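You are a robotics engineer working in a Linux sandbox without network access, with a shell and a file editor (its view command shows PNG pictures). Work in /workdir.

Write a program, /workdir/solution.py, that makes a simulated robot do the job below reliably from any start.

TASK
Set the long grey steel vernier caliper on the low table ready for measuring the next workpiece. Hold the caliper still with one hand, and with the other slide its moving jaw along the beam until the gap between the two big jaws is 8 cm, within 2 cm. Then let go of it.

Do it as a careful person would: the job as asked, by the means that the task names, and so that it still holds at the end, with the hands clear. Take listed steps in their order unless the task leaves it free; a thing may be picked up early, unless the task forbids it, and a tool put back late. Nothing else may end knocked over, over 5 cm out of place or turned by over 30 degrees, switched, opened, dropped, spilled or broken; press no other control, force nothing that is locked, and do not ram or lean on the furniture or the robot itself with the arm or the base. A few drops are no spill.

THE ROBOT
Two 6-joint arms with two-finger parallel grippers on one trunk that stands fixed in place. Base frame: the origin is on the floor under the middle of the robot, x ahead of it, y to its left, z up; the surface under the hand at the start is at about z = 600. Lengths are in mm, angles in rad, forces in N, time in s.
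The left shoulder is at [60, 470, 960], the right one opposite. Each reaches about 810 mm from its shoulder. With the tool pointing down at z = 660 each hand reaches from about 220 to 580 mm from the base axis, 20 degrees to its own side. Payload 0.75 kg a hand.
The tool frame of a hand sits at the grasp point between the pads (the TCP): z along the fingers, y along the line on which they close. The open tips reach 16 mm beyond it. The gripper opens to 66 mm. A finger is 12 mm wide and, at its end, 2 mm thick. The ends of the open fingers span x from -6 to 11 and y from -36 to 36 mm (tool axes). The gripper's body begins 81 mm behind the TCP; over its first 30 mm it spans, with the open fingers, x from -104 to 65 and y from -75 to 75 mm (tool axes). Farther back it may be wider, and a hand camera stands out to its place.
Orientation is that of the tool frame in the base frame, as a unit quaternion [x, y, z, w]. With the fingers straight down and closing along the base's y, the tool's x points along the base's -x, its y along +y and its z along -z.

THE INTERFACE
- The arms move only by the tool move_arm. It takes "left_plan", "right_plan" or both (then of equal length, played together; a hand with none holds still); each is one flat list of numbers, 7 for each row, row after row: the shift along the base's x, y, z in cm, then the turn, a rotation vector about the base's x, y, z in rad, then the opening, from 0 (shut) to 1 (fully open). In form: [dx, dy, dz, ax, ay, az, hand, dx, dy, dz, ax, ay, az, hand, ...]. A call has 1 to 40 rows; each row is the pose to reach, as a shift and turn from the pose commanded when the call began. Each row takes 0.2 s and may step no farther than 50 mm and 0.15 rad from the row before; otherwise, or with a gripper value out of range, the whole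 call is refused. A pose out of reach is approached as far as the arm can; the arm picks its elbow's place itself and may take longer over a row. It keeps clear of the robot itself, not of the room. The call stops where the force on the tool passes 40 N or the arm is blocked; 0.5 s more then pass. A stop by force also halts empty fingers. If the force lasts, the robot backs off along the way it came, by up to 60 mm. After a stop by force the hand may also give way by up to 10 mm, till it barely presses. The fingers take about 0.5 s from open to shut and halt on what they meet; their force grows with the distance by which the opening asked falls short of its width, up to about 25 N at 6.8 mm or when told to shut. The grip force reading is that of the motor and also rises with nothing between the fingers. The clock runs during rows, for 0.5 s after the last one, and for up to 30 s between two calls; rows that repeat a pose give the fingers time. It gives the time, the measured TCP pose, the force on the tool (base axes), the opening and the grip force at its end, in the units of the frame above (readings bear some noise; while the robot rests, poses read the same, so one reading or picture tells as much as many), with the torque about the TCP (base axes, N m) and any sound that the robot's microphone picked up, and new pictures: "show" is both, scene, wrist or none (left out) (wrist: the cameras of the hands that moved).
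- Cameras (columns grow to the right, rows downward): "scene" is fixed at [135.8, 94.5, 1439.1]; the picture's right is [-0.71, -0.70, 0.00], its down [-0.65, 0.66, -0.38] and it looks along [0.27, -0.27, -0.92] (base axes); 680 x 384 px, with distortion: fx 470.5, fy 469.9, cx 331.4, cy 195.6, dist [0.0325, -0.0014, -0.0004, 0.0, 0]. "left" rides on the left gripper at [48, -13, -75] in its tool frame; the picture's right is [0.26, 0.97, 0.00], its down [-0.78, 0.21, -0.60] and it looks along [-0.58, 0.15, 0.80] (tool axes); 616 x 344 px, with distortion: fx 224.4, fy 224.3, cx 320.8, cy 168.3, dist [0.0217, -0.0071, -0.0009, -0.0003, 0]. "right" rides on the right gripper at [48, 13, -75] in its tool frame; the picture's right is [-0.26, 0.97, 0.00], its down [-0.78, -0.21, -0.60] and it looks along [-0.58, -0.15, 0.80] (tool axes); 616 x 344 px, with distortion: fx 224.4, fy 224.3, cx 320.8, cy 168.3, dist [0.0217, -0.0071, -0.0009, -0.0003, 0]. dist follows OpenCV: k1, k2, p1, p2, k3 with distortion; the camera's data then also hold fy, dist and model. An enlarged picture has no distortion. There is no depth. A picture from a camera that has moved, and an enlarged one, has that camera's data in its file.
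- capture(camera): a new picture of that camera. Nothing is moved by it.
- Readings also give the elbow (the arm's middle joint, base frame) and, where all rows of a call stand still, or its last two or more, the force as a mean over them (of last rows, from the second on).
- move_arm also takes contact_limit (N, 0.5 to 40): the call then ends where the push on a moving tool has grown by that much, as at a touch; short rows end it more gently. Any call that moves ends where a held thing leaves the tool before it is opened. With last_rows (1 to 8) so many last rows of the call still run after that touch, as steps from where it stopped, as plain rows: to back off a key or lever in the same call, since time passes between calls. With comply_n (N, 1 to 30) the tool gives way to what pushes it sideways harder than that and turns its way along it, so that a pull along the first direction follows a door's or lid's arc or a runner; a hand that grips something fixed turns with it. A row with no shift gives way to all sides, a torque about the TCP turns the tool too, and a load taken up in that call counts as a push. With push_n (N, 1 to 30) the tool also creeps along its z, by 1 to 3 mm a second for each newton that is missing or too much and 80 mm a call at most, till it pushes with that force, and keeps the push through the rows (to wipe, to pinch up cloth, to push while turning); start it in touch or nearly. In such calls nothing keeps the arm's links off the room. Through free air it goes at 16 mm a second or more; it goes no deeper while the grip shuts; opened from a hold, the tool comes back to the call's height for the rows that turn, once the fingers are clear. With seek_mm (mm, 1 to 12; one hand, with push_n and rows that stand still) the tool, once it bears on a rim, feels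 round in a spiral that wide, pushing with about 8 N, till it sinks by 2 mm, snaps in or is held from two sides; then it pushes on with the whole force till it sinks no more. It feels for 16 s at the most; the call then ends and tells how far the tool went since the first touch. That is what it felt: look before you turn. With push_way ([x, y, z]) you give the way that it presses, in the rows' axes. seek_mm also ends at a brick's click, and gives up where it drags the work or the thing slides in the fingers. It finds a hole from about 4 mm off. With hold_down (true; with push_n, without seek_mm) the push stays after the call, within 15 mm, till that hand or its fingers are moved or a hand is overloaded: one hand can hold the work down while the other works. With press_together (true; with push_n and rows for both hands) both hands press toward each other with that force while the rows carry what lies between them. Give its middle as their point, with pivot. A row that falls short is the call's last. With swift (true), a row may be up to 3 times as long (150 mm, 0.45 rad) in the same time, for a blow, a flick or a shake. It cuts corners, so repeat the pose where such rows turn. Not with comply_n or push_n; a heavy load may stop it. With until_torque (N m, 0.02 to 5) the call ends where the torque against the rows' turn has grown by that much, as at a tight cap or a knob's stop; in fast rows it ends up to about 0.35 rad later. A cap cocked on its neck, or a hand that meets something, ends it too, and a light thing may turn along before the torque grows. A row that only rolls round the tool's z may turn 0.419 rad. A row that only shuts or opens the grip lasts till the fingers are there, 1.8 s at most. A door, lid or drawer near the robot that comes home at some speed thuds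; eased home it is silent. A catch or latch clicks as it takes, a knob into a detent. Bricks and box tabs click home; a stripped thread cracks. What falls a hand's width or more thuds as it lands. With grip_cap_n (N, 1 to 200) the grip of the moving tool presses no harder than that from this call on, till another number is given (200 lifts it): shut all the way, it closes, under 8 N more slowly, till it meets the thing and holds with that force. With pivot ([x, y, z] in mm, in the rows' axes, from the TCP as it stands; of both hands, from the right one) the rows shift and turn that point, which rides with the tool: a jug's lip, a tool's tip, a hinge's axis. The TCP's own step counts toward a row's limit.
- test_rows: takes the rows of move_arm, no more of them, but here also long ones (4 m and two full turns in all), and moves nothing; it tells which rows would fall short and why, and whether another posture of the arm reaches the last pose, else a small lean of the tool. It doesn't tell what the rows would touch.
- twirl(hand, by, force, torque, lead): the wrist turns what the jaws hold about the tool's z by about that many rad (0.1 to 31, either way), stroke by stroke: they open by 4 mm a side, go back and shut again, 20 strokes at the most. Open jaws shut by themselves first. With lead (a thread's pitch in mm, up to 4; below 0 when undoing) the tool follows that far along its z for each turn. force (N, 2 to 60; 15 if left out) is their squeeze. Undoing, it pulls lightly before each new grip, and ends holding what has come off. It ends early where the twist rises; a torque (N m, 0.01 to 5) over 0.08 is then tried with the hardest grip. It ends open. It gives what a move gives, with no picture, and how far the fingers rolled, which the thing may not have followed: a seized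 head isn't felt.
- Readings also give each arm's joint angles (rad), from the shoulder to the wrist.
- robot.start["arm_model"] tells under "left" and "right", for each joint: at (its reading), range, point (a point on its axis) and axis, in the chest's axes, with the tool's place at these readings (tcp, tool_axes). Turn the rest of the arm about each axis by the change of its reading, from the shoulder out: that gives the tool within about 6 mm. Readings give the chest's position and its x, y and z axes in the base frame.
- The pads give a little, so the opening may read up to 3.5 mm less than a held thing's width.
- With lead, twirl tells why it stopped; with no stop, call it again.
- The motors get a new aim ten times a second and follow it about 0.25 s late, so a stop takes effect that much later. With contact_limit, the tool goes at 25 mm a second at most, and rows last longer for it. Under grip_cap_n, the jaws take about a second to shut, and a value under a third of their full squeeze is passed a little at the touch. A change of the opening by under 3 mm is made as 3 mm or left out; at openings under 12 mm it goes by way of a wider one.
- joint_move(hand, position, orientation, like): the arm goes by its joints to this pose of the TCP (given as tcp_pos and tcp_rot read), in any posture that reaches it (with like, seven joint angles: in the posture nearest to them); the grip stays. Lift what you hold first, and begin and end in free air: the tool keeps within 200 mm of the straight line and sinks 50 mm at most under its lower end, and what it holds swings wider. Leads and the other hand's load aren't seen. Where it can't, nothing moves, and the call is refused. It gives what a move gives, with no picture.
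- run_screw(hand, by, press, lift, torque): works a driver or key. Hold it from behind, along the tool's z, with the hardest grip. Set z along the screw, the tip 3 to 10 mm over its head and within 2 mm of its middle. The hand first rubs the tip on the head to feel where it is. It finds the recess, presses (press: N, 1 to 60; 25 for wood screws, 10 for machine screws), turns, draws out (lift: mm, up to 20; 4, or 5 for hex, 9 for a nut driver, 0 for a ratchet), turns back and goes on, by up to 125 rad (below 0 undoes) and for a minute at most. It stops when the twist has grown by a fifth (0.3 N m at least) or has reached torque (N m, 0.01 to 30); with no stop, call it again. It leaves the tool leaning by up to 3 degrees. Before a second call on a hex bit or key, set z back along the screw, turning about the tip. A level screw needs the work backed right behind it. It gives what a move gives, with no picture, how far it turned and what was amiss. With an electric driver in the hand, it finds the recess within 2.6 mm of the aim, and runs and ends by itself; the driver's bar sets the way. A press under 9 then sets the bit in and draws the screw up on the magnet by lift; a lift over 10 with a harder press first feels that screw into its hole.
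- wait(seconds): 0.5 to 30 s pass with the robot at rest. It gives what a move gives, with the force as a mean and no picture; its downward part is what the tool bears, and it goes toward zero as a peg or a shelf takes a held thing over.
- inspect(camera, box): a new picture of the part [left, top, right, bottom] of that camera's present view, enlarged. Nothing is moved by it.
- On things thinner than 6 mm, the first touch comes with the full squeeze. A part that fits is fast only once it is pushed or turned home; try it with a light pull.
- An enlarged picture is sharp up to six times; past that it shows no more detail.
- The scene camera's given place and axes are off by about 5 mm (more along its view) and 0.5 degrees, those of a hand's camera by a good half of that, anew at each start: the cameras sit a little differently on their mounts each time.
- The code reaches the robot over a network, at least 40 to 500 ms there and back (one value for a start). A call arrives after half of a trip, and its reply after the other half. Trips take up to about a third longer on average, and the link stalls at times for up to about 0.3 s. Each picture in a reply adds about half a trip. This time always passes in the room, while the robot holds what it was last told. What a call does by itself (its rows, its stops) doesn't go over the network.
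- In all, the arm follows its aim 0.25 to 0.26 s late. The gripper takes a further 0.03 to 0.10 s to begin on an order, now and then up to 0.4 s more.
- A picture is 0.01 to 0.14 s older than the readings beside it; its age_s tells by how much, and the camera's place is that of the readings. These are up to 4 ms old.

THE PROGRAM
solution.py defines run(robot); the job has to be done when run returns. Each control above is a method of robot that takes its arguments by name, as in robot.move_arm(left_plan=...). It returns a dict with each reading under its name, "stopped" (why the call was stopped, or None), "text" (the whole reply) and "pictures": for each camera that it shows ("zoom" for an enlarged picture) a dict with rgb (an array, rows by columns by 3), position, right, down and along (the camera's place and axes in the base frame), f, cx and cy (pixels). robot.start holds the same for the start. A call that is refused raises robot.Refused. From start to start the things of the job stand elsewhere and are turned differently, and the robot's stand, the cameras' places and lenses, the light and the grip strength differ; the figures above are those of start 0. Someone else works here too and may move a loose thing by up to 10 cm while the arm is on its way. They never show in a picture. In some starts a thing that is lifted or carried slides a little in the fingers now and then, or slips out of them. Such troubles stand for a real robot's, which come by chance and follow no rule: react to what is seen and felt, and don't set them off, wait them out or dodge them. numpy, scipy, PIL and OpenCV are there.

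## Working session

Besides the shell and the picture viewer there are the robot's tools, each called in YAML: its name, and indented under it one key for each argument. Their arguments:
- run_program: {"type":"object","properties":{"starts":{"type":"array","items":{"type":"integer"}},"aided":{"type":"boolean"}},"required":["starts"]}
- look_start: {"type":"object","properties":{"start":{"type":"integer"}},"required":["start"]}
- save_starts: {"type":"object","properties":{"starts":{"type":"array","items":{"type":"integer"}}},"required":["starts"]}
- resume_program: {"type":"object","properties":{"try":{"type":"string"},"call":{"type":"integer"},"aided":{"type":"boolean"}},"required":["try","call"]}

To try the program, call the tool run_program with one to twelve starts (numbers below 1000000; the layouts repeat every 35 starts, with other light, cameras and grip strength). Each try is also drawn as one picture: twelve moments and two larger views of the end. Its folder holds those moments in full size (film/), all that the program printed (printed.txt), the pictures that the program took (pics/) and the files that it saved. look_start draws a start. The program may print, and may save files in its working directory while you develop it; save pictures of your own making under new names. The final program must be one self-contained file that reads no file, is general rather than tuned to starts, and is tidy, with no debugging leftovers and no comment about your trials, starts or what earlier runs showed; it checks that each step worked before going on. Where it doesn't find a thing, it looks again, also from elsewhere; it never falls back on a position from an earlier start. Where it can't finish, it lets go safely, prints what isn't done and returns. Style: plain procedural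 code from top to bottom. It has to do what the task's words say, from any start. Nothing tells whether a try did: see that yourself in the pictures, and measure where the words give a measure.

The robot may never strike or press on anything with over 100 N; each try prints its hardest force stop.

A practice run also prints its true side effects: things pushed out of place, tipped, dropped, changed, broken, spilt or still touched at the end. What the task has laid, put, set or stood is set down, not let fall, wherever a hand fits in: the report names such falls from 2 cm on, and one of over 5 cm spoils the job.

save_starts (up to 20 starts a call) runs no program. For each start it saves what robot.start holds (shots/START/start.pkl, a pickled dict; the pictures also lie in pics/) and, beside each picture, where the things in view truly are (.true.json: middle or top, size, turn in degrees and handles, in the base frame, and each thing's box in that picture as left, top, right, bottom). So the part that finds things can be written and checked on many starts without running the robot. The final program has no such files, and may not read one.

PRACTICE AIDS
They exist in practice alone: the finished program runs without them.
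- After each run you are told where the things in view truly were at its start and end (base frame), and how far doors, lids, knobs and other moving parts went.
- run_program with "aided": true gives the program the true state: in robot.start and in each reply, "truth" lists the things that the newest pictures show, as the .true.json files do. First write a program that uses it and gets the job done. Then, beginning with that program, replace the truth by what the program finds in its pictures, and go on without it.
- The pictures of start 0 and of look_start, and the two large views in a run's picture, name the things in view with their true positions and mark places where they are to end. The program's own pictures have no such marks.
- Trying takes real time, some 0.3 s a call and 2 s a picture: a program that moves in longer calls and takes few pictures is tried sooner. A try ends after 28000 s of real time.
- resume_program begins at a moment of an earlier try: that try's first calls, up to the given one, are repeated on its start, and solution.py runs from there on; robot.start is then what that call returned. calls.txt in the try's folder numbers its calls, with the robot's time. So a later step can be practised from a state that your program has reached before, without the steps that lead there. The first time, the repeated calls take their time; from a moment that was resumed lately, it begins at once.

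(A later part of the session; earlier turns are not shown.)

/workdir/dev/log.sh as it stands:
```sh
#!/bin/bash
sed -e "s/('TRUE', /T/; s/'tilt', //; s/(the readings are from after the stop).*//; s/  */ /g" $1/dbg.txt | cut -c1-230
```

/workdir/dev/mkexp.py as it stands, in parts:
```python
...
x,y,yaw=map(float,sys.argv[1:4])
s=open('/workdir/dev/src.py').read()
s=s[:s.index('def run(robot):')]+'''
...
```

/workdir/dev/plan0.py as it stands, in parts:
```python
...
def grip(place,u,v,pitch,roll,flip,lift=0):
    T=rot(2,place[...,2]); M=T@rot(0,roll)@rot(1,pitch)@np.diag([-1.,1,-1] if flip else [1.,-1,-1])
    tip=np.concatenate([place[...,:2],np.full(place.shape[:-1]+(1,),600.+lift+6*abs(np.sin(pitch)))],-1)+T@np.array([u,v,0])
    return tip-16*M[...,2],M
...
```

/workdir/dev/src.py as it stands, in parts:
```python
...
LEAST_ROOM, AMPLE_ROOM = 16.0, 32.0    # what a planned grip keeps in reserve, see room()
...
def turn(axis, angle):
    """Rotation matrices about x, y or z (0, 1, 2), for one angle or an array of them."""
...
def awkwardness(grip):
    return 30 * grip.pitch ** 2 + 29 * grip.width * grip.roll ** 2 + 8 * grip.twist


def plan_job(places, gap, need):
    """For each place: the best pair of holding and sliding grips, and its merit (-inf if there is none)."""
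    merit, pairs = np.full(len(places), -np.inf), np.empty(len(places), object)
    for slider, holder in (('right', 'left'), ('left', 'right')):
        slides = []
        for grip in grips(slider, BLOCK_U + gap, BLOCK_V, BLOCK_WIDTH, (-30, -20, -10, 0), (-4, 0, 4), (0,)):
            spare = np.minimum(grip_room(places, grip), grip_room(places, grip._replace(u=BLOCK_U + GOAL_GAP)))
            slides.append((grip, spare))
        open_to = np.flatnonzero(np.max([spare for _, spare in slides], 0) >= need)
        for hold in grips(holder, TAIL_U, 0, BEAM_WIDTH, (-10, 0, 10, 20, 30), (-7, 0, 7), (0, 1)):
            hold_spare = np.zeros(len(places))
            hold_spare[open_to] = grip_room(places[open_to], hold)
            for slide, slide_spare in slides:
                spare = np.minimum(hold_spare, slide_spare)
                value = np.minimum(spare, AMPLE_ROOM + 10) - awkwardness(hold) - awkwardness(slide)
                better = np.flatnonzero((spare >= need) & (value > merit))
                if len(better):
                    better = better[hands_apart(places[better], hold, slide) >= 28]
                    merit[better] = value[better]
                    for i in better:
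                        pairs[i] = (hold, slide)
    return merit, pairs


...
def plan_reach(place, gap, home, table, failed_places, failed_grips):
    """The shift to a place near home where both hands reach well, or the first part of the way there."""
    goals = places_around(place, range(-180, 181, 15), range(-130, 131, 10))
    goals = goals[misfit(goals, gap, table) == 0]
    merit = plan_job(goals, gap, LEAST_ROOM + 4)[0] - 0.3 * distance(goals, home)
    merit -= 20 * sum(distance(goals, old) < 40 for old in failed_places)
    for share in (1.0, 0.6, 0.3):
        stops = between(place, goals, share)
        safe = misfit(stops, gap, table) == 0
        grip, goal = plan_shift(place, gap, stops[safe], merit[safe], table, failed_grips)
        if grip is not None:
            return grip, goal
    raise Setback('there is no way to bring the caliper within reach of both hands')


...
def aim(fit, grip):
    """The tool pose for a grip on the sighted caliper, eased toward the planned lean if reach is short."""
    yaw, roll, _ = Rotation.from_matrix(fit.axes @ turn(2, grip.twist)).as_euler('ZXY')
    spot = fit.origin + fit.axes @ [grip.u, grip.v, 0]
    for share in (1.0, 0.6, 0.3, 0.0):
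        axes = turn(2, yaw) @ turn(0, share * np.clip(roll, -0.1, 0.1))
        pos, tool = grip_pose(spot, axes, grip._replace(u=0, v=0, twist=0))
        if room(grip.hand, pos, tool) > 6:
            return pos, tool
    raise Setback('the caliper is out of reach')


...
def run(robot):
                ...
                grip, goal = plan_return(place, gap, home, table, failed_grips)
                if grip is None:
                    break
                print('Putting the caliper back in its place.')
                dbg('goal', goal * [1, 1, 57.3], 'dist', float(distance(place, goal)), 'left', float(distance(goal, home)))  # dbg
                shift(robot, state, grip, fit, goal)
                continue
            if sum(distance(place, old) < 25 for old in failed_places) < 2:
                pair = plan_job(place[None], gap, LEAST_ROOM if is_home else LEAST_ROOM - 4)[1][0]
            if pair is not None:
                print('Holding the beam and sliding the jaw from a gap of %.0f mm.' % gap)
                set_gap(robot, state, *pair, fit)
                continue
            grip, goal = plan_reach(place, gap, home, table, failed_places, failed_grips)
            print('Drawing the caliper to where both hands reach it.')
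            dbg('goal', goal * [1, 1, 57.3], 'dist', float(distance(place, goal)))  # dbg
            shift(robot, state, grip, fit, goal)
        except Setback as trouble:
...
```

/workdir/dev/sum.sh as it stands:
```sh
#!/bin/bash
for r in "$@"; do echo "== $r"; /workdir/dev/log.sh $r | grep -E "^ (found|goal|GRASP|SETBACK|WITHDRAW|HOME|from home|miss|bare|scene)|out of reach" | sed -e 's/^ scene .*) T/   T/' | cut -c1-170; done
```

```bash
cd /workdir; grep -v " 289.0" /tmp/leans.txt | sed 's/.*n (\([0-9]*\),.*/\1 &/' | sort -n | cut -c1-150 | awk '{ if ($1<200) print }'; echo; grep -v " 289.0" /tmp/leans.txt | sed 's/.*n (\([0-9]*\),.*/\1 &/' | sort -n | awk '{ if ($1>=200) print }' | cut -c1-150 | awk 'NR%3==0'
```

```text
116 038_start40   right 45    [0.0, 0.0] 0 sighted [-0.4, -0.5, -1.2] n (116, 0.0) mz 3.4 drop -0.1 rise -0.2 w 16.5
117 037_start40   right 45    [0.0, 0.0] 0 sighted [-0.9, -1.6, -1.6] n (117, 0.0) mz 2.6 drop 0.0 rise 0.1 w 16.5
117 039_start71   right 19.2  [0.0, 0.0] 0 sighted [1.6, 2.4, 2.1] n (117, 0.8) mz 2.0 drop 0.1 rise 0.1 w 35.7
118 036_start16   right 19.2  [25.0, 0.0] 0 sighted [0.4, -0.7, -0.9] n (118, 0.77) mz 1.9 drop 0.2 rise -0.2 w 35.3
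127 038_start51   right 45    [-12.0, 0.0] 0 sighted [-0.2, -1.8, -1.9] n (127, 0.0) mz 0.2 drop -0.3 rise 0.0 w 16.6
130 035_start16   right 45    [0.0, 0.0] 0 sighted [-0.9, -1.0, -1.3] n (130, 0.0) mz 2.1 drop 0.1 rise 0.3 w 16.6
132 035_start5    right 45    [0.0, 0.0] 0 sighted [-2.2, -2.5, -2.9] n (132, 0.0) mz 1.7 drop 0.4 rise 0.0 w 16.7
135 036_start16   right 45    [0.0, 0.0] 0 sighted [-1.2, -1.4, -1.5] n (135, 0.0) mz 2.9 drop 0.3 rise 0.1 w 16.6
135 040_start109  right 45    [0.0, 0.0] 0 sighted [-1.0, 0.3, -0.4] n (135, 0.0) mz 8.2 drop 0.1 rise 0.2 w 16.3
135 040_start110  right 45    [0.0, 0.0] 0 sighted [-2.7, -2.7, -2.5] n (135, 0.0) mz 1.6 drop 0.4 rise 0.1 w 16.4
136 035_start16   right 45    [0.0, 0.0] 0 sighted [-1.2, -1.4, -1.0] n (136, 0.0) mz 2.0 drop 0.1 rise 0.3 w 16.6
145 040_start116  left  125   [0.0, 0.0] 0 sighted [-1.7, -1.7, -3.7] n (145, 0.0) mz -6.5 drop 0.2 rise 0.0 w 16.5
153 038_start43   right 125   [-12.0, -5.0] 0 sighted [1.7, 3.3, 4.2] n (153, 0.07) mz 2.9 drop 0.6 rise 0.3 w 16.8
157 040_start110  right 92.6  [-30.0, 0.0] 0 sighted [-2.0, -1.9, -0.3] n (157, 0.13) mz -5.7 drop -0.1 rise 0.0 w 35.3
159 035_start2    right 125   [0.0, 0.0] 0 sighted [0.1, 2.5, 3.4] n (159, 0.05) mz 3.9 drop 0.3 rise 0.0 w 16.5
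160 037_start37   right 125   [0.0, 0.0] 0 sighted [-1.2, 0.2, 1.3] n (160, 0.0) mz -2.4 drop 0.4 rise 0.1 w 16.6
162 035_start18   left  145   [12.0, 0.0] 0 sighted [1.8, 3.3, 3.3] n (162, 0.1) mz -1.3 drop 0.3 rise 0.0 w 16.5
162 039_start84   left  125   [12.0, 0.0] 0 sighted [-0.5, -0.2, 0.0] n (162, 0.3) mz 3.4 drop -0.2 rise 0.0 w 16.7
162 040_start116  left  94.4  [-30.0, -4.0] 0 sighted [-2.4, -2.3, -4.7] n (162, 0.0) mz -10.3 drop 0.7 rise -0.3 w 35.2
164 035_start12   right 125   [0.0, 0.0] 0 sighted [0.4, 1.0, 3.2] n (164, 0.07) mz 2.9 drop 0.1 rise 0.0 w 16.5
166 040_start109  left  125   [12.0, 0.0] 0 sighted [-1.3, -1.4, -1.0] n (166, 0.5) mz 0.8 drop 0.0 rise 0.1 w 16.6
168 035_start4    left  125   [12.0, 0.0] 0 sighted [-0.8, -1.4, -0.9] n (168, 0.44) mz 5.8 drop -0.1 rise 0.1 w 16.4
168 039_start71   right 65    [0.0, 0.0] 0 sighted [1.1, 1.3, 1.1] n (168, 0.02) mz 2.9 drop 0.0 rise 0.1 w 16.5
169 039_start76   right 93.9  [-30.0, 0.0] 0 sighted [1.1, 1.5, 2.3] n (169, 0.27) mz -4.4 drop 0.1 rise -0.1 w 35.3
171 037_start37   right 94.2  [-20.0, 0.0] 0 sighted [2.2, 2.7, 3.1] n (171, 0.47) mz -2.4 drop 0.3 rise 0.0 w 35.4
171 040_start116  left  165   [-12.0, 0.0] 0 sighted [-2.0, -2.2, -2.8] n (171, 0.0) mz -8.8 drop 0.4 rise 0.1 w 16.5
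173 040_start117  right 125   [-12.0, 0.0] 0 sighted [1.4, 1.7, 1.8] n (173, 0.04) mz -3.3 drop 0.0 rise 0.0 w 16.5
174 038_start35   right 95.8  [-30.0, 0.0] 0 sighted [-0.3, 0.8, 1.9] n (174, 0.04) mz -8.0 drop 0.0 rise 0.1 w 35.3
174 039_start77   right 165   [-12.0, -5.0] 0 sighted [-0.6, -0.5, -0.1] n (174, 0.0) mz 0.9 drop 0.7 rise -0.4 w 16.3
176 035_start8    right 65    [12.0, 0.0] 0 sighted [2.3, 2.1, 2.1] n (176, 0.04) mz 0.1 drop 0.1 rise 0.1 w 16.5
176 039_start77   right 65    [0.0, 0.0] 0 sighted [-1.6, -2.3, -2.3] n (176, 0.02) mz 3.0 drop 0.0 rise 0.0 w 16.3
177 035_start11   left  96.0  [-30.0, 0.0] 0 sighted [-1.4, -1.0, -4.4] n (177, 0.0) mz -8.4 drop 0.2 rise 0.0 w 35.3
178 035_start12   right 65    [12.0, 0.0] 0 sighted [0.7, 0.9, 0.9] n (178, 0.02) mz 5.7 drop 0.1 rise 0.0 w 16.4
178 039_start77   right 93.1  [-30.0, 0.0] 0 sighted [-1.3, -1.6, -0.3] n (178, 0.33) mz -1.6 drop 0.0 rise 0.0 w 35.3
179 035_start8    right 65    [12.0, 0.0] 0 sighted [-2.9, -2.8, -2.6] n (179, 0.04) mz 0.0 drop 0.0 rise -0.3 w 16.5
180 035_start8    right 125   [-12.0, 0.0] 0 sighted [-1.4, -0.9, -0.1] n (180, 0.02) mz -2.7 drop 0.1 rise 0.0 w 16.5
180 038_start49   right 96.6  [-30.0, 0.0] 0 sighted [-0.7, -0.1, 0.4] n (180, 0.03) mz -4.2 drop 0.0 rise 0.2 w 35.2
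180 040_start117  right 95.3  [-30.0, 0.0] 0 sighted [-0.9, 0.2, 1.3] n (180, 0.33) mz -3.5 drop 0.0 rise 0.0 w 35.3
181 040_start105  right 94.1  [-30.0, 0.0] 0 sighted [0.5, 1.6, 1.9] n (181, 0.27) mz -5.7 drop 0.1 rise 0.1 w 35.2
181 040_start107  right 65    [0.0, 0.0] 0 sighted [2.0, 2.1, 1.9] n (181, 0.0) mz 3.0 drop 0.1 rise 0.2 w 16.4
182 035_start15   left  145   [12.0, 0.0] 0 sighted [-3.3, -2.8, -2.6] n (182, 0.23) mz 4.1 drop 0.0 rise 0.1 w 16.6
182 040_start120  left  145   [12.0, 0.0] 0 sighted [-3.0, -3.4, -2.4] n (182, 0.41) mz -8.0 drop 0.0 rise 0.1 w 16.5
183 037_start37   right 65    [0.0, 0.0] 0 sighted [1.0, 1.1, 1.0] n (183, 0.02) mz -0.4 drop 0.0 rise -0.1 w 16.3
183 038_start49   right 65    [-12.0, 5.0] 0 sighted [-1.4, 0.1, 0.2] n (183, 0.04) mz -0.6 drop 0.5 rise 0.0 w 16.5
183 040_start113  right 125   [-12.0, 0.0] 0 sighted [-1.3, -0.1, 0.0] n (183, 0.09) mz -1.5 drop 0.2 rise 0.5 w 16.4
184 035_start2    right 65    [0.0, 0.0] 0 sighted [-2.2, -2.4, -2.4] n (184, 0.04) mz 3.4 drop 0.0 rise -0.2 w 16.5
184 038_start43   right 165   [0.0, 0.0] 0 sighted [0.3, 1.8, 2.7] n (184, 0.05) mz 4.7 drop 0.5 rise 0.1 w 16.6
184 039_start76   left  145   [12.0, 0.0] 0 sighted [0.7, 1.0, 0.9] n (184, 0.23) mz 3.6 drop -0.1 rise 0.0 w 16.4
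184 039_start76   right 65    [0.0, 0.0] 0 sighted [-0.2, 0.3, 0.2] n (184, 0.02) mz -0.2 drop 0.0 rise -0.2 w 16.4
185 039_start79   right 97.0  [-30.0, 0.0] 0 sighted [-0.7, -0.1, 0.2] n (185, 0.0) mz -4.5 drop -0.1 rise 0.0 w 35.4
185 040_start113  right 65    [0.0, 0.0] 0 sighted [2.4, 2.6, 2.5] n (185, 0.04) mz 1.7 drop 0.1 rise 0.2 w 16.4
185 040_start121  right 65    [-12.0, 0.0] 0 sighted [-0.6, -1.8, -1.6] n (185, 0.0) mz 0.8 drop 0.2 rise 0.1 w 16.3
186 035_start11   right 205   [12.0, 0.0] 0 sighted [-1.4, -0.4, 1.8] n (186, 0.0) mz 1.5 drop 0.3 rise 0.5 w 16.3
187 040_start107  right 65    [0.0, 0.0] 0 sighted [2.3, 2.4, 2.4] n (187, 0.04) mz 2.7 drop -0.1 rise 0.1 w 16.4
188 035_start2    right 65    [0.0, 0.0] 0 sighted [2.2, 2.1, 2.4] n (188, 0.04) mz 5.1 drop 0.1 rise 0.0 w 16.5
188 039_start87   right 93.8  [-30.0, 0.0] 0 sighted [-0.8, -1.0, 0.4] n (188, 0.37) mz -2.3 drop -0.2 rise 0.0 w 35.4
189 035_start5    right 93.8  [-30.0, 0.0] 0 sighted [-2.0, -1.7, -0.6] n (189, 0.4) mz -3.2 drop 0.1 rise 0.4 w 35.4
190 038_start46   left  65    [12.0, 5.0] 0 sighted [0.1, -0.1, -0.3] n (190, 0.21) mz 4.2 drop 0.9 rise 0.0 w 16.6
190 040_start117  right 65    [0.0, 0.0] 0 sighted [-0.6, 0.3, 0.7] n (190, 0.04) mz -0.6 drop 0.1 rise 0.0 w 16.5
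191 035_start2    right 165   [-12.0, 0.0] 0 sighted [3.3, 4.8, 4.9] n (191, 0.05) mz 3.8 drop 0.4 rise 0.1 w 16.5
191 040_start107  right 125   [-12.0, 0.0] 0 sighted [-1.6, -1.3, -1.4] n (191, 0.14) mz 0.3 drop 0.0 rise 0.0 w 16.4
192 035_start0    right 93.8  [-30.0, 0.0] 0 sighted [0.4, 0.3, 0.5] n (192, 0.3) mz 0.4 drop 0.2 rise 0.2 w 35.5
192 038_start43   right 165   [-12.0, -5.0] 0 sighted [2.5, 4.6, 5.2] n (192, 0.14) mz 3.5 drop 0.3 rise -0.1 w 16.6
192 039_start73   right 65    [-12.0, 0.0] 0 sighted [-1.4, -2.5, -2.7] n (192, 0.02) mz 3.7 drop 0.0 rise 0.2 w 16.3
193 035_start15   right 94.5  [-30.0, 0.0] 0 sighted [-1.4, -1.3, -0.5] n (193, 0.43) mz -2.5 drop 0.1 rise 0.0 w 35.4
194 035_start4    right 65    [0.0, 0.0] 0 sighted [-0.6, -0.8, -0.8] n (194, 0.04) mz 2.5 drop 0.3 rise 0.1 w 16.4
194 039_start73   right 93.0  [-30.0, 0.0] 0 sighted [-1.3, -2.1, -1.1] n (194, 0.5) mz 3.1 drop 0.1 rise 0.2 w 35.4
195 035_start16   right 65    [-12.0, 0.0] 0 sighted [-2.2, -2.2, -2.1] n (195, 0.04) mz -0.1 drop 0.0 rise -0.3 w 16.6
196 038_start51   right 93.7  [-30.0, 0.0] 0 sighted [-2.5, -2.3, -2.3] n (196, 0.47) mz -2.1 drop 0.0 rise 0.0 w 35.4
198 038_start46   left  94.1  [-20.0, 0.0] 0 sighted [-1.3, -1.9, -2.0] n (198, 0.3) mz -0.8 drop 0.2 rise 0.2 w 35.2
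198 039_start71   right 94.4  [-30.0, 0.0] 0 sighted [0.3, -0.3, -0.2] n (198, 0.43) mz 0.5 drop -0.1 rise 0.0 w 35.2
198 039_start84   right 65    [-12.0, 0.0] 0 sighted [-0.6, -0.6, -1.2] n (198, 0.07) mz 2.5 drop 0.1 rise 0.1 w 16.7
198 039_start89   right 94.6  [-30.0, 0.0] 0 sighted [3.0, 3.7, 4.2] n (198, 0.43) mz -3.8 drop 0.1 rise 0.0 w 35.5
198 040_start116  left  65    [12.0, 5.0] 0 sighted [-2.4, -1.4, -1.6] n (198, 0.21) mz -6.0 drop 0.5 rise 0.2 w 16.5
199 039_start83   right 94.7  [-30.0, 0.0] 0 sighted [-2.1, -2.1, -1.3] n (199, 0.33) mz -0.9 drop 0.1 rise 0.0 w 35.4

201 035_start12   right 93.9  [-30.0, 0.0] 0 sighted [0.5, 0.2, 0.5] n (201, 0.45) mz 3.4 drop 0.0 rise 0.1 w 35.1
205 035_start11   left  165   [-12.0, 5.0] 0 sighted [-0.5, -0.6, -1.7] n (205, 0.0) mz -5.3 drop 1.0 rise 0.0 w 16.3
206 038_start40   left  165   [12.0, 0.0] 0 sighted [0.4, 1.0, 1.8] n (206, 0.13) mz 3.8 drop -0.1 rise 0.0 w 16.5
208 035_start8    right 94.4  [-30.0, 0.0] 0 sighted [3.3, 3.9, 4.0] n (208, 0.43) mz -2.4 drop 0.1 rise 0.2 w 35.4
210 037_start40   left  185   [12.0, 0.0] 0 sighted [0.1, 1.1, 1.3] n (210, 0.13) mz 3.8 drop 0.1 rise -0.1 w 16.5
211 035_start5    left  185   [12.0, 0.0] 0 sighted [0.6, 1.2, 1.4] n (211, 0.1) mz 3.0 drop 0.0 rise -0.1 w 16.7
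212 040_start116  left  165   [0.0, 0.0] 0 sighted [1.2, 1.0, 1.0] n (212, 0.29) mz -8.1 drop 2.5 rise -0.1 w 16.5
214 040_start120  right 94.4  [-30.0, 0.0] 0 sighted [-1.3, -1.1, -1.2] n (214, 0.43) mz 4.3 drop 0.3 rise 0.1 w 35.2
217 039_start80   left  95.5  [-20.0, 0.0] 0 sighted [-1.4, -1.4, -1.3] n (217, 0.34) mz -2.0 drop 0.2 rise 0.1 w 35.2
222 035_start11   left  205   [-12.0, 5.0] 0 sighted [-0.7, -0.8, 0.1] n (222, 0.0) mz -8.2 drop 0.7 rise 0.0 w 16.3
225 039_start80   right 245   [0.0, -5.0] 0 sighted [-7.6, -1.9, -0.7] n (225, 0.03) mz -1.2 drop 1.0 rise 0.0 w 16.5
229 040_start116  left  205   [0.0, 5.0] 0 sighted [-1.6, -2.4, -3.0] n (229, 0.29) mz -7.9 drop 1.6 rise 0.0 w 16.5
242 035_start16   left  285   [12.0, 0.0] 0 sighted [1.9, 1.2, 0.0] n (242, 0.0) mz 6.7 drop 0.0 rise 0.1 w 16.6
251 040_start105  right 125   [-12.0, 5.0] 1 sighted [0.6, 1.0, 1.2] n (251, 0.0) mz 1.1 drop 0.9 rise 0.1 w 16.3
258 039_start87   left  245   [0.0, 0.0] 0 sighted [1.7, 2.9, 2.4] n (258, 0.0) mz 4.1 drop 0.1 rise 0.1 w 16.5
289 035_start15   left  205   [0.0, 0.0] 0 sighted [-2.6, -3.1, -3.4] n (289, 0.04) mz 6.6 drop 0.1 rise 0.3 w 16.6
303 039_start79   left  205   [0.0, 0.0] 0 sighted [-0.5, -0.5, -0.7] n (303, 0.21) mz 3.6 drop 0.1 rise 0.1 w 16.4
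318 039_start89   left  205   [0.0, 0.0] 0 sighted [-0.6, -0.7, -0.6] n (318, 0.38) mz 4.9 drop 0.2 rise 0.1 w 16.6
323 040_start120  left  205   [0.0, 0.0] 0 sighted [-2.7, -2.9, -3.1] n (323, 0.48) mz -2.9 drop 0.0 rise 0.1 w 16.5
344 039_start87   left  245   [0.0, 0.0] 0 sighted [0.7, -0.4, -0.6] n (344, 0.39) mz 5.7 drop -0.1 rise -0.2 w 16.5
361 035_start0    right 65    [0.0, 0.0] 1 sighted [0.6, 0.6, 0.3] n (361, 0.3) mz 0.4 drop 0.1 rise 0.0 w 16.6
```

```bash
cd /workdir; python3 - <<'E'
s=open('dev/src.py').read()
def rep(a,b):
    global s
    assert s.count(a)==1,(a,s.count(a))
    s=s.replace(a,b)
rep("""    spot = fit.origin + fit.axes @ [grip.u, grip.v, 0]
    for share in (1.0, 0.6, 0.3, 0.0):
        axes = turn(2, yaw) @ turn(0, share * np.clip(roll, -0.1, 0.1))
""","""    roll = np.clip(roll, -0.1, 0.1) if fit.count > 100 else 0.0    # the narrow tail alone does not show its roll
    spot = fit.origin + fit.axes @ [grip.u, grip.v, 0]
    for share in (1.0, 0.6, 0.3, 0.0):
        axes = turn(2, yaw) @ turn(0, share * roll)
""")
rep('''def plan_job(places, gap, need):
    """For each place: the best pair of holding and sliding grips, and its merit (-inf if there is none)."""
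''','''def plan_job(places, gap, need, failures):
    """For each place: the best pair of holding and sliding grips, and its merit (-inf if there is none).

    A leaning hand reaches farther but may slip over the thin beam, so each failure makes it less welcome.
    """
''')
rep("""                value = np.minimum(spare, AMPLE_ROOM + 10) - awkwardness(hold) - awkwardness(slide)
""","""                value = np.minimum(spare, AMPLE_ROOM + 10) - (1 + failures) * awkwardness(hold) - awkwardness(slide)
""")
rep("plan_job(goals, gap, LEAST_ROOM + 4)[0]","plan_job(goals, gap, LEAST_ROOM + 4, len(failed_places))[0]")
rep("""                pair = plan_job(place[None], gap, LEAST_ROOM if is_home else LEAST_ROOM - 4)[1][0]
""","""                need = LEAST_ROOM if is_home else LEAST_ROOM - 4
                pair = plan_job(place[None], gap, need, len(failed_places))[1][0]
""")
open('dev/src.py','w').write(s)
E
grep -n "plan_job" dev/*.py | grep -v src_v | grep -v final; cp dev/src.py solution.py; grep -v '# dbg' dev/src.py | awk 'length>120'
```

```text
dev/src.py:405:def plan_job(places, gap, need, failures):
dev/src.py:485:    merit = plan_job(goals, gap, LEAST_ROOM + 4, len(failed_places))[0] - 0.3 * distance(goals, home)
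dev/src.py:807:                pair = plan_job(place[None], gap, need, len(failed_places))[1][0]
dev/t10.py:19:            pair=plan_job(place[None],2,LEAST_ROOM if k==0 else 12)[1][0]
dev/t2.py:14:    merit,pairs=plan_job(place[None],gap,need)
dev/t2.py:30:            m,pr=plan_job(goal[None],gap,12);k=0
```

run_program:
  starts: [116,151,142,144,150,152,146,148]
  aided: true

```text
start 116: the program ran to its end; ended at 249 s after 181 calls; force stops 0; side effects: none; picture: runs/041_start116/film.png
truly, at the start (base frame, mm): long vernier caliper middle [291.0, 38.0, 604.0], turned 169.0 degrees; long vernier caliper slider middle [393.0, 16.0, 603.0], slid to 2.0 (shut 0.0, open 200.0); dark steel plate middle [545.0, -312.0, 603.0], turned 90.0 degrees; long vernier caliper lock screw middle [378.0, -21.0, 605.0], turned to 0.0 degrees (shut 0.0, open 90.0); pipe wrench middle [780.0, 105.0, 615.0], turned 176.0 degrees
truly, at the end (base frame, mm): long vernier caliper middle [294.0, 43.0, 604.0], turned 168.0 degrees; long vernier caliper slider middle [322.0, 35.0, 603.0], slid to 78.0 (shut 0.0, open 200.0); dark steel plate middle [545.0, -312.0, 603.0], turned 90.0 degrees; long vernier caliper lock screw middle [306.0, -2.0, 605.0], turned to 0.0 degrees (shut 0.0, open 90.0)
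truly, parts that move: long vernier caliper slider slides from 0 (shut) to 200 (open) mm: 2 at the start, 1.8 to 78 on the way, 78 at the end; long vernier caliper lock screw turns from 0 (shut) to 90 (open) degrees: 0 at the start, 0 to 0 on the way, 0 at the end
Drawing the caliper to where both hands reach it.
Holding the beam and sliding the jaw from a gap of 2 mm.
Putting the caliper back in its place.
The gap is 80 mm and the hands are clear.

start 151: the program ran to its end; ended at 464 s after 282 calls; force stops 0; side effects: none; picture: runs/041_start151/film.png
truly, at the start (base frame, mm): long vernier caliper middle [291.0, 38.0, 604.0], turned 169.0 degrees; long vernier caliper slider middle [393.0, 16.0, 603.0], slid to 2.0 (shut 0.0, open 200.0); dark steel plate middle [545.0, -313.0, 603.0], turned 90.0 degrees; long vernier caliper lock screw middle [378.0, -21.0, 605.0], turned to 0.0 degrees (shut 0.0, open 90.0); pipe wrench middle [780.0, 105.0, 615.0], turned 176.0 degrees
truly, at the end (base frame, mm): long vernier caliper middle [293.0, 36.0, 604.0], turned 168.0 degrees; long vernier caliper slider middle [320.0, 28.0, 604.0], slid to 78.9 (shut 0.0, open 200.0); dark steel plate middle [545.0, -313.0, 603.0], turned 90.0 degrees; long vernier caliper lock screw middle [304.0, -8.0, 605.0], turned to 0.0 degrees (shut 0.0, open 90.0)
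truly, parts that move: long vernier caliper slider slides from 0 (shut) to 200 (open) mm: 2 at the start, -0 to 78.9 on the way, 78.9 at the end; long vernier caliper lock screw turns from 0 (shut) to 90 (open) degrees: 0 at the start, 0 to 0 on the way, 0 at the end
Drawing the caliper to where both hands reach it.
Setback: the caliper is not where it was seen.
Drawing the caliper to where both hands reach it.
Setback: a move was stopped: stopped in row 5 (left hand): the held thing left the tool; the commanded pose is now the measured one.
Drawing the caliper to where both hands reach it.
Holding the beam and sliding the jaw from a gap of 1 mm.
Putting the caliper back in its place.
Setback: a move was stopped: stopped in row 4 (left hand): the held thing left the tool; the commanded pose is now the measured one.
Putting the caliper back in its place.
The gap is 79 mm and the hands are clear.

start 142: the program ran to its end; ended at 412 s after 295 calls; force stops 0; side effects: none; picture: runs/041_start142/film.png
truly, at the start (base frame, mm): long vernier caliper middle [303.0, -120.0, 604.0], turned 176.0 degrees; long vernier caliper slider middle [407.0, -130.0, 603.0], slid to 2.0 (shut 0.0, open 200.0); dark steel plate middle [545.0, -413.0, 603.0], turned 90.0 degrees; long vernier caliper lock screw middle [396.0, -169.0, 605.0], turned to 0.0 degrees (shut 0.0, open 90.0)
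truly, at the end (base frame, mm): long vernier caliper middle [296.0, -117.0, 604.0], turned 176.0 degrees; long vernier caliper slider middle [324.0, -120.0, 603.0], slid to 78.9 (shut 0.0, open 200.0); dark steel plate middle [545.0, -413.0, 603.0], turned 90.0 degrees; long vernier caliper lock screw middle [313.0, -159.0, 605.0], turned to 0.0 degrees (shut 0.0, open 90.0)
truly, parts that move: long vernier caliper slider slides from 0 (shut) to 200 (open) mm: 2 at the start, 1.9 to 79 on the way, 78.9 at the end; long vernier caliper lock screw turns from 0 (shut) to 90 (open) degrees: 0 at the start, 0 to 0 on the way, 0 at the end
Drawing the caliper to where both hands reach it.
Setback: a move was stopped: stopped in row 5 (right hand): the held thing left the tool; the commanded pose is now the measured one.
Drawing the caliper to where both hands reach it.
Setback: the caliper is not where it was seen.
Drawing the caliper to where both hands reach it.
Setback: a move was stopped: stopped in row 5 (right hand): the held thing left the tool; the commanded pose is now the measured one.
Drawing the caliper to where both hands reach it.
Holding the beam and sliding the jaw from a gap of 2 mm.
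Putting the caliper back in its place.
Setback: a grip was lost.
Putting the caliper back in its place.
The gap is 78 mm and the hands are clear.

start 144: the program ran to its end; ended at 310 s after 181 calls; force stops 0; side effects: none; picture: runs/041_start144/film.png
truly, at the start (base frame, mm): long vernier caliper middle [315.0, 42.0, 604.0], turned 115.0 degrees; long vernier caliper slider middle [358.0, -54.0, 603.0], slid to 2.0 (shut 0.0, open 200.0); dark steel plate middle [595.0, -362.0, 603.0], turned 90.0 degrees; long vernier caliper lock screw middle [319.0, -63.0, 605.0], turned to 0.0 degrees (shut 0.0, open 90.0); pipe wrench middle [830.0, 55.0, 615.0], turned 176.0 degrees
truly, at the end (base frame, mm): long vernier caliper middle [314.0, 42.0, 604.0], turned 115.0 degrees; long vernier caliper slider middle [326.0, 13.0, 603.0], slid to 75.8 (shut 0.0, open 200.0); dark steel plate middle [595.0, -362.0, 603.0], turned 90.0 degrees; long vernier caliper lock screw middle [287.0, 4.0, 605.0], turned to 0.0 degrees (shut 0.0, open 90.0)
truly, parts that move: long vernier caliper slider slides from 0 (shut) to 200 (open) mm: 2 at the start, 0.2 to 75.8 on the way, 75.8 at the end; long vernier caliper lock screw turns from 0 (shut) to 90 (open) degrees: 0 at the start, 0 to 0 on the way, 0 at the end
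Drawing the caliper to where both hands reach it.
Setback: the caliper is not where it was seen.
Drawing the caliper to where both hands reach it.
Holding the beam and sliding the jaw from a gap of 2 mm.
Putting the caliper back in its place.
The gap is 76 mm and the hands are clear.

start 150: the program ran to its end; ended at 279 s after 189 calls; force stops 0; side effects: none; picture: runs/041_start150/film.png
truly, at the start (base frame, mm): long vernier caliper middle [342.0, -3.0, 604.0], turned 162.0 degrees; long vernier caliper slider middle [442.0, -36.0, 603.0], slid to 2.0 (shut 0.0, open 200.0); dark steel plate middle [595.0, -313.0, 603.0], turned 90.0 degrees; long vernier caliper lock screw middle [422.0, -71.0, 605.0], turned to 0.0 degrees (shut 0.0, open 90.0)
truly, at the end (base frame, mm): long vernier caliper middle [340.0, -3.0, 604.0], turned 163.0 degrees; long vernier caliper slider middle [362.0, -11.0, 603.0], slid to 83.0 (shut 0.0, open 200.0); dark steel plate middle [595.0, -313.0, 603.0], turned 90.0 degrees; long vernier caliper lock screw middle [343.0, -47.0, 605.0], turned to 0.0 degrees (shut 0.0, open 90.0)
truly, parts that move: long vernier caliper slider slides from 0 (shut) to 200 (open) mm: 2 at the start, 2 to 83 on the way, 83 at the end; long vernier caliper lock screw turns from 0 (shut) to 90 (open) degrees: 0 at the start, 0 to 0 on the way, 0 at the end
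Drawing the caliper to where both hands reach it.
Setback: the caliper is not where it was seen.
Drawing the caliper to where both hands reach it.
Holding the beam and sliding the jaw from a gap of 2 mm.
Putting the caliper back in its place.
The gap is 83 mm and the hands are clear.

start 152: the program ran to its end; ended at 246 s after 173 calls; force stops 0; side effects: none; picture: runs/041_start152/film.png
truly, at the start (base frame, mm): long vernier caliper middle [361.0, -68.0, 604.0], turned 153.0 degrees; long vernier caliper slider middle [453.0, -118.0, 603.0], slid to 2.0 (shut 0.0, open 200.0); dark steel plate middle [595.0, -413.0, 603.0], turned 90.0 degrees; long vernier caliper lock screw middle [428.0, -150.0, 605.0], turned to 0.0 degrees (shut 0.0, open 90.0)
truly, at the end (base frame, mm): long vernier caliper middle [366.0, -66.0, 604.0], turned 153.0 degrees; long vernier caliper slider middle [391.0, -80.0, 603.0], slid to 79.0 (shut 0.0, open 200.0); dark steel plate middle [595.0, -413.0, 603.0], turned 90.0 degrees; long vernier caliper lock screw middle [366.0, -112.0, 605.0], turned to 0.0 degrees (shut 0.0, open 90.0)
truly, parts that move: long vernier caliper slider slides from 0 (shut) to 200 (open) mm: 2 at the start, 0 to 79 on the way, 79 at the end; long vernier caliper lock screw turns from 0 (shut) to 90 (open) degrees: 0 at the start, 0 to 0 on the way, 0 at the end
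Drawing the caliper to where both hands reach it.
Setback: the caliper is not where it was seen.
Drawing the caliper to where both hands reach it.
Holding the beam and sliding the jaw from a gap of 1 mm.
Putting the caliper back in its place.
The gap is 80 mm and the hands are clear.

start 146: the program ran to its end; ended at 515 s after 250 calls; force stops 0; side effects: none; picture: runs/041_start146/film.png
truly, at the start (base frame, mm): long vernier caliper middle [291.0, 28.0, 604.0], turned 139.0 degrees; long vernier caliper slider middle [369.0, -43.0, 603.0], slid to 2.0 (shut 0.0, open 200.0); dark steel plate middle [545.0, -412.0, 603.0], turned 90.0 degrees; pipe wrench middle [780.0, 5.0, 615.0], turned 176.0 degrees
truly, at the end (base frame, mm): long vernier caliper middle [291.0, 28.0, 604.0], turned 138.0 degrees; long vernier caliper slider middle [309.0, 11.0, 603.0], slid to 81.8 (shut 0.0, open 200.0); dark steel plate middle [545.0, -412.0, 603.0], turned 90.0 degrees; long vernier caliper lock screw middle [277.0, -14.0, 605.0], turned to 0.0 degrees (shut 0.0, open 90.0)
truly, parts that move: long vernier caliper slider slides from 0 (shut) to 200 (open) mm: 2 at the start, -0 to 81.9 on the way, 81.8 at the end; long vernier caliper lock screw turns from 0 (shut) to 90 (open) degrees: 0 at the start, 0 to 0 on the way, 0 at the end
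Drawing the caliper to where both hands reach it.
Holding the beam and sliding the jaw from a gap of 2 mm.
Setback: the caliper has been moved.
Drawing the caliper to where both hands reach it.
Holding the beam and sliding the jaw from a gap of 0 mm.
Putting the caliper back in its place.
The gap is 83 mm and the hands are clear.

start 148: the program ran to its end; ended at 275 s after 185 calls; force stops 0; side effects: none; picture: runs/041_start148/film.png
truly, at the start (base frame, mm): long vernier caliper middle [341.0, -127.0, 604.0], turned -177.0 degrees; long vernier caliper slider middle [445.0, -123.0, 603.0], slid to 2.0 (shut 0.0, open 200.0); long vernier caliper lock screw middle [439.0, -162.0, 605.0], turned to 0.0 degrees (shut 0.0, open 90.0); dark steel plate middle [595.0, -413.0, 603.0], turned 90.0 degrees
truly, at the end (base frame, mm): long vernier caliper middle [344.0, -127.0, 604.0], turned -177.0 degrees; long vernier caliper slider middle [372.0, -127.0, 603.0], slid to 78.7 (shut 0.0, open 200.0); dark steel plate middle [595.0, -413.0, 603.0], turned 90.0 degrees; long vernier caliper lock screw middle [366.0, -167.0, 605.0], turned to 0.0 degrees (shut 0.0, open 90.0)
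truly, parts that move: long vernier caliper slider slides from 0 (shut) to 200 (open) mm: 2 at the start, 1.5 to 78.7 on the way, 78.7 at the end; long vernier caliper lock screw turns from 0 (shut) to 90 (open) degrees: 0 at the start, 0 to 0 on the way, 0 at the end
Drawing the caliper to where both hands reach it.
Holding the beam and sliding the jaw from a gap of 3 mm.
Putting the caliper back in its place.
The gap is 78 mm and the hands are clear.
```

```bash
cd /workdir; dev/sum.sh runs/041_start146 runs/041_start142; dev/log.sh runs/041_start146 | grep -B22 -A6 "SETBACK the caliper has been" | cut -c1-200
```

```text
== runs/041_start146
   T[395.0, -88.0], 139.0, 0, [600.0, 607.0], 2.0)
 found ([406.6, -101.7, 601.1], [138.1, -0.0, 0.0], 'gap 2.1 match 0.73 n 309 jaws 1.00')
 goal [ 354.8 -160.2 108.1] dist 56.5
 GRASP left 165 [ 0. 12. 0.] 0
 bare 0
 miss [ 5.9 -3.7 2.7] [-0.2 -0.7 0.6] friction 8.2
   T[343.0, -144.0], 109.0, 0, [600.0, 607.0], 1.8)
 found ([355.2, -157.9, 600.2], [108.6, -0.0, 0.1], 'gap 2.0 match 0.94 n 403 jaws 1.00')
 GRASP left 289.0 [0. 0. 7.] 1
 bare 18
 SETBACK the caliper has been moved
   T[225.0, -180.0], 86.0, 0, [600.0, 607.0], 0.2)
 found ([235.8, -193.5, 600.4], [85.9, -0.0, -0.0], 'gap 0.6 match 0.51 n 217 jaws 0.98')
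 found right ([207.5, -222.9, 602.7], [-1.6, -0.6, 2.0], 'gap 4.0 match 0.29 n 94 jaws 0.00')
 found left ([383.4, 193.2, 601.3], [-0.7, -0.0, 0.5], 'gap 0.4 match 0.10 n 27 jaws 0.20')
 found right ([414.7, -226.8, 599.9], [-1.4, 0.0, -0.0], 'gap 0.2 match 0.23 n 94 jaws 0.00')
 found left ([665.1, -8.3, 598.5], [155.3, 4.0, -0.8], 'gap 0.2 match 0.11 n 46 jaws 0.00')
 found right ([223.2, -182.3, 602.5], [86.3, -0.2, 0.5], 'gap 0.4 match 0.97 n 406 jaws 1.00')
 goal [ 310. -121.7 96.3] dist 86.6
 GRASP right 19.2 [90. 0. 5.] 0
 bare 0
 miss [-1.9 3.4 3. ] [0.3 0.5 1. ] friction 9.9
   T[305.0, -122.0], 94.0, 0, [600.0, 607.0], 0.0)
 found ([316.9, -134.8, 599.9], [93.3, 0.0, 0.0], 'gap 0.4 match 0.95 n 403 jaws 1.00')
 GRASP left 289.0 [0. 0. 0.] 1
 bare 0
 miss [-0.1 -1.1 -9.9] [0.4 0.2 0.1] friction 10.1
 GRASP right 92.0 [ 0. -30. 0.] 0
 miss [-1. 0.2 -1. ] [ 0.5 -0. 0.2] friction 11.0
   T[310.0, -120.0], 95.0, 0, [600.0, 607.0], 81.9)
 found ([320.2, -133.7, 600.4], [94.0, -0.1, 0.1], 'gap 83.2 match 0.96 n 501 jaws 0.99')
 goal [ 406.6 -101.7 138.1] dist 81.1 left 0.0
 GRASP left 205 [0. 0. 0.] 0
 bare 0
 miss [2.7 1.2 2.1] [ 0.5 -0.3 -0.3] friction 11.8
   T[393.0, -89.0], 138.0, 0, [600.0, 607.0], 81.8)
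 found ([405.9, -101.6, 601.6], [137.9, -0.0, 0.0], 'gap 82.7 match 0.77 n 406 jaws 1.00')
 from home 0.7
== runs/041_start142
   T[455.0, -150.0], 176.0, 0, [600.0, 607.0], 2.0)
 found ([451.1, -151.7, 599.2], [175.7, 0.1, -0.1], 'gap 2.1 match 0.96 n 407 jaws 1.00')
 goal [ 379.3 -158.9 115.7] dist 160.0
 GRASP right 125 [0. 0. 0.] 0
 bare 0
 miss [1.9 1. 6.8] [-0.8 -0.3 -0.3] friction 9.3
 SETBACK a move was stopped: stopped in row 5 (right hand): the held thing left the tool; the commanded pose is now the measured one
   T[452.0, -165.0], 172.0, 0, [600.0, 607.0], 1.9)
 found ([448.7, -163.7, 599.7], [172.5, 0.1, -0.1], 'gap 2.1 match 0.95 n 404 jaws 1.00')
 goal [ 370. -150.9 112.5] dist 171.5
 GRASP right 165 [ 0. -12. 0.] 0
 SETBACK the caliper is not where it was seen
   T[536.0, -145.0], 170.0, 0, [600.0, 607.0], 2.4)
 found ([532.3, -144.2, 598.5], [170.5, 0.1, -0.1], 'gap 2.4 match 0.97 n 412 jaws 1.00')
 goal [ 359.3 -158. 110.5] dist 166.2
 GRASP right 125 [0. 0. 0.] 0
 bare 0
 miss [ 1.8 -0. 7.2] [ 0.2 -0.1 0. ] friction 9.9
 SETBACK a move was stopped: stopped in row 5 (right hand): the held thing left the tool; the commanded pose is now the measured one
   T[484.0, -165.0], 147.0, 0, [600.0, 607.0], 2.3)
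 found ([479.9, -164.9, 598.1], [147.3, 0.0, -0.0], 'gap 2.6 match 0.97 n 414 jaws 1.00')
 goal [ 366.2 -168.8 107.3] dist 96.8
 GRASP right 165 [ 0. -12. 0.] 0
 bare 0
 miss [1. 2. 6.6] [-0.5 0.1 0. ] friction 12.8
   T[367.0, -168.0], 107.0, 0, [600.0, 607.0], 2.3)
 found ([363.1, -168.4, 599.4], [107.0, -0.1, 0.0], 'gap 2.2 match 0.96 n 411 jaws 1.00')
 GRASP left 289.0 [0. 0. 7.] 1
 bare 0
 miss [-1.2 -1. 3.9] [-0.3 0.2 0.5] friction 9.4
 GRASP right 93.8 [ 0. -30. 0.] 0
 miss [-1.4 0.7 6.5] [ 0.2 0.5 -0.3] friction 9.8
   T[363.0, -168.0], 106.0, 0, [600.0, 607.0], 78.0)
 found ([359.2, -168.7, 600.3], [105.7, -0.1, 0.1], 'gap 77.2 match 0.96 n 501 jaws 1.00')
 goal [ 451.4 -125.6 181.7] dist 173.3 left 14.5
 GRASP right 65 [0. 0. 0.] 0
 bare 0
 miss [2. 1.2 7.8] [-0. 0.1 0.2] friction 9.9
 SETBACK a grip was lost
   T[389.0, -165.0], 110.0, 0, [600.0, 607.0], 78.9)
 found ([386.0, -164.8, 600.6], [110.5, -0.0, 0.0], 'gap 78.0 match 0.96 n 501 jaws 1.00')
 goal [ 451.1 -141.7 175.7] dist 161.7 left 10.0
 GRASP right 65 [0. 0. 0.] 0
 bare 0
 miss [0.8 1.5 7.9] [ 0.5 0.4 -0.1] friction 14.6
   T[448.0, -147.0], 176.0, 0, [600.0, 607.0], 78.9)
 found ([444.3, -147.4, 600.4], [176.0, 0.0, -0.0], 'gap 78.3 match 0.96 n 500 jaws 1.00')
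 from home 7.8
 found ([355.2, -157.9, 600.2], [108.6, -0.0, 0.1], 'gap 2.0 match 0.94 n 403 jaws 1.00')
 GRASP left 289.0 [0. 0. 7.] 1
 92.1 left d [ -60.5 -181. -102.4] [ 3.2 6.2 135.2] -> [340.8 190.2 736.4] F [-6.5, 6.3, 5.9] w 43.6 T[343.0, -144.0], 109.0, 0, [600.0, 607.0], 1.8) 
 97.2 left d [-75.6 -69.6 -62.2] [1.1 2.6 4.1] -> [266.5 120.5 674.2] F [-6.8, 11.5, 6.3] w 43.6 T[343.0, -144.0], 109.0, 0, [600.0, 607.0], 1.8) 
 near ([355.7, -155.4, 597.5], [111.2, 0.4, -0.3], 'gap 2.0 match 0.81 n 60 jaws 0.00') ([349.8, -142.4, 596.1], [111.0, 0.6, -0.6], 'gap 2.0 match 0.88 n 77 jaws 0.00')
 sight ([349.8, -142.4, 596.1], [111.0, 0.6, -0.6], 'gap 2.0 match 0.88 n 77 jaws 0.00')
 99.7 left d [-18.4 7.5 -32.2] [-2.1 -1.4 2.7] -> [250. 124.3 644.9] F [2.5, -1.5, 4.7] w 43.6 T[240.0, -182.0], 89.0, 0, [600.0, 607.0], 0.2) 
 101.2 left d [ -1.9 3.7 -11.9] [0.3 0. 0.1] -> [248.2 127.6 632.2] F [3.8, -3.5, 3.9] w 43.6 T[225.0, -180.0], 86.0, 0, [600.0, 607.0], 0.2) 
 sight ([232.3, -155.6, 590.1], [87.8, -1.0, -1.5], 'gap 2.0 match 0.63 n 60 jaws 0.00')
 104.2 left d [-2.4 4.3 -3.5] [ 0.2 0.2 -18.6] -> [243.5 136.3 626.8] F [-5.1, 8.2, 6.7] w 43.6 T[225.0, -180.0], 86.0, 0, [600.0, 607.0], 0.2) 
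 105.6 left d [ 1.4 -2.6 -3.5] [-0.3 -0.2 -4.1] -> [245. 133.9 623.8] F [-5.7, 10.4, 6.6] w 43.6 T[225.0, -180.0], 86.0, 0, [600.0, 607.0], 0.2) 
 106.9 left d [ 0.2 -0.7 -3.5] [-0.1 -0.2 -0.8] -> [244.2 133.6 620.7] F [-3.5, 5.7, 8.3] w 43.6 T[225.0, -180.0], 86.0, 0, [600.0, 607.0], 0.2) 
 108.1 left d [ 0. -0. -2.] [-0. 0. -0.] -> [243.9 133.8 618.3] F [-3.7, 7.4, 8.2] w 43.6 T[225.0, -180.0], 86.0, 0, [600.0, 607.0], 0.2) 
 109.4 left d [ 0. -0. -2.] [-0. 0. -0.] -> [243.6 134.2 616.1] F [-4.7, 8.2, 8.9] w 43.6 T[225.0, -180.0], 86.0, 0, [600.0, 607.0], 0.2) 
 110.8 left d [ 0. -0. -2.] [-0. 0. -0.] -> [243.6 134.2 614.3] F [-4.7, 7.9, 8.8] w 43.6 T[225.0, -180.0], 86.0, 0, [600.0, 607.0], 0.2) 
 112.1 left d [ 0. -0. -2.] [-0. 0. -0.] -> [244. 134.2 612.5] F [-4.6, 8.0, 9.5] w 43.6 T[225.0, -180.0], 86.0, 0, [600.0, 607.0], 0.2) 
 113.3 left d [ 0. -0. -2.] [-0. 0. -0.] -> [243.7 134.3 610.1] F [-5.4, 8.1, 9.5] w 43.6 T[225.0, -180.0], 86.0, 0, [600.0, 607.0], 0.2) 
 114.6 left d [ 0. -0. -2.] [-0. 0. -0.] -> [243.8 134.2 608.2] F [-4.1, 7.5, 9.1] w 43.6 T[225.0, -180.0], 86.0, 0, [600.0, 607.0], 0.2) 
 115.8 left d [ 0. -0. -2.] [-0. 0. -0.] -> [243.6 134.5 606.3] F [-4.1, 7.9, 9.3] w 43.6 T[225.0, -180.0], 86.0, 0, [600.0, 607.0], 0.2) 
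 117.1 left d [ 0. -0. -2.] [-0. 0. -0.] -> [243.5 134.6 603.6] F [-4.0, 7.6, 9.0] w 43.6 T[225.0, -180.0], 86.0, 0, [600.0, 607.0], 0.2) 
 118.5 left d [0. 0. 4.3] [0. 0. 0.] -> [243.6 134.4 603.6] F [1.1, -0.1, -0.3] w 43.6 T[225.0, -180.0], 86.0, 0, [600.0, 607.0], 0.2) 
 bare 18
 SETBACK the caliper has been moved
 120.2 left d [0. 0. 0.3] [0. 0. 0.] -> [243.5 134.5 603.6] F [0.6, -2.3, -2.5] w 43.6 T[225.0, -180.0], 86.0, 0, [600.0, 607.0], 0.2) 
 121.5 left d [0. 0. 2.] [0. 0. 0.] -> [242.6 135.2 603.8] F [-0.4, -2.5, -4.1] w 65.6 T[225.0, -180.0], 86.0, 0, [600.0, 607.0], 0.2) 
 123.6 left d [ 1. -0.8 42.2] [-0.1 -0.4 0.6] -> [243.1 136.2 641.4] F [6.9, -10.4, -11.8] w 65.6 T[225.0, -180.0], 86.0, 0, [600.0, 607.0], 0.2) 
 125.4 left d [19.7 -1.8 29.6] [-0.8 -0.4 -0.4] -> [259.6 136.6 668.2] F [-1.6, 0.8, -8.7] w 65.6 T[225.0, -180.0], 86.0, 0, [600.0, 607.0], 0.2) 
 133.7 left d [140.4 239.4 151.8] [ 1.1 -7. 33. ] -> [405.1 364.9 825.7] F [11.4, -4.5, -7.5] w 65.6 T[225.0, -180.0], 86.0, 0, [600.0, 607.0], 0.2) 
 133.7 right d [-1.2 -0.2 -3.1] [-0.1 0.1 0.1] -> [ 401.9 -375.9 822.5] F [3.7, 0.8, 4.9] w 66.0 T[225.0, -180.0], 86.0, 0, [600.0, 607.0], 0.2) 
```

```bash
cd /workdir; ls runs/041_start146/pics | grep png | tr '\n' ' '; python3 - <<'E'
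import cv2,numpy as np,glob
d='runs/041_start146/pics/'
fs=sorted(glob.glob(d+'*.png'))
z=[i for i,f in enumerate(fs) if 'zoom' in f][2]
sel=fs[z-1:z+6]; print(sel)
g=lambda im:np.uint8(255*(im/255.)**0.7)
ims=[cv2.resize(g(cv2.imread(f)),(616,344)) for f in sel]+[np.zeros((344,616,3),np.uint8)]
cv2.imwrite('/tmp/v.png',np.vstack([np.hstack(ims[i:i+2]) for i in range(0,8,2)]))
E
```

```text
000_left.png 000_right.png 000_scene.png 003_scene.png 004_zoom.png 008_left.png 012_left.png 023_scene.png 024_left.png 058_scene.png 059_zoom.png 064_left.png 067_left.png 083_scene.png 091_scene.png 092_zoom.png 096_right.png 103_left.png 109_right.png 113_left.png 118_right.png 124_right.png 127_right.png 135_scene.png 136_right.png 166_scene.png 167_zoom.png 169_left.png 172_left.png 186_scene.png 187_left.png 199_right.png 202_right.png 214_right.png 227_scene.png 239_scene.png 240_zoom.png 243_left.png 246_left.png 255_scene.png 256_left.png 286_scene.png 287_zoom.png ['runs/041_start146/pics/091_scene.png', 'runs/041_start146/pics/092_zoom.png', 'runs/041_start146/pics/096_right.png', 'runs/041_start146/pics/103_left.png', 'runs/041_start146/pics/109_right.png', 'runs/041_start146/pics/113_left.png', 'runs/041_start146/pics/118_right.png']
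```

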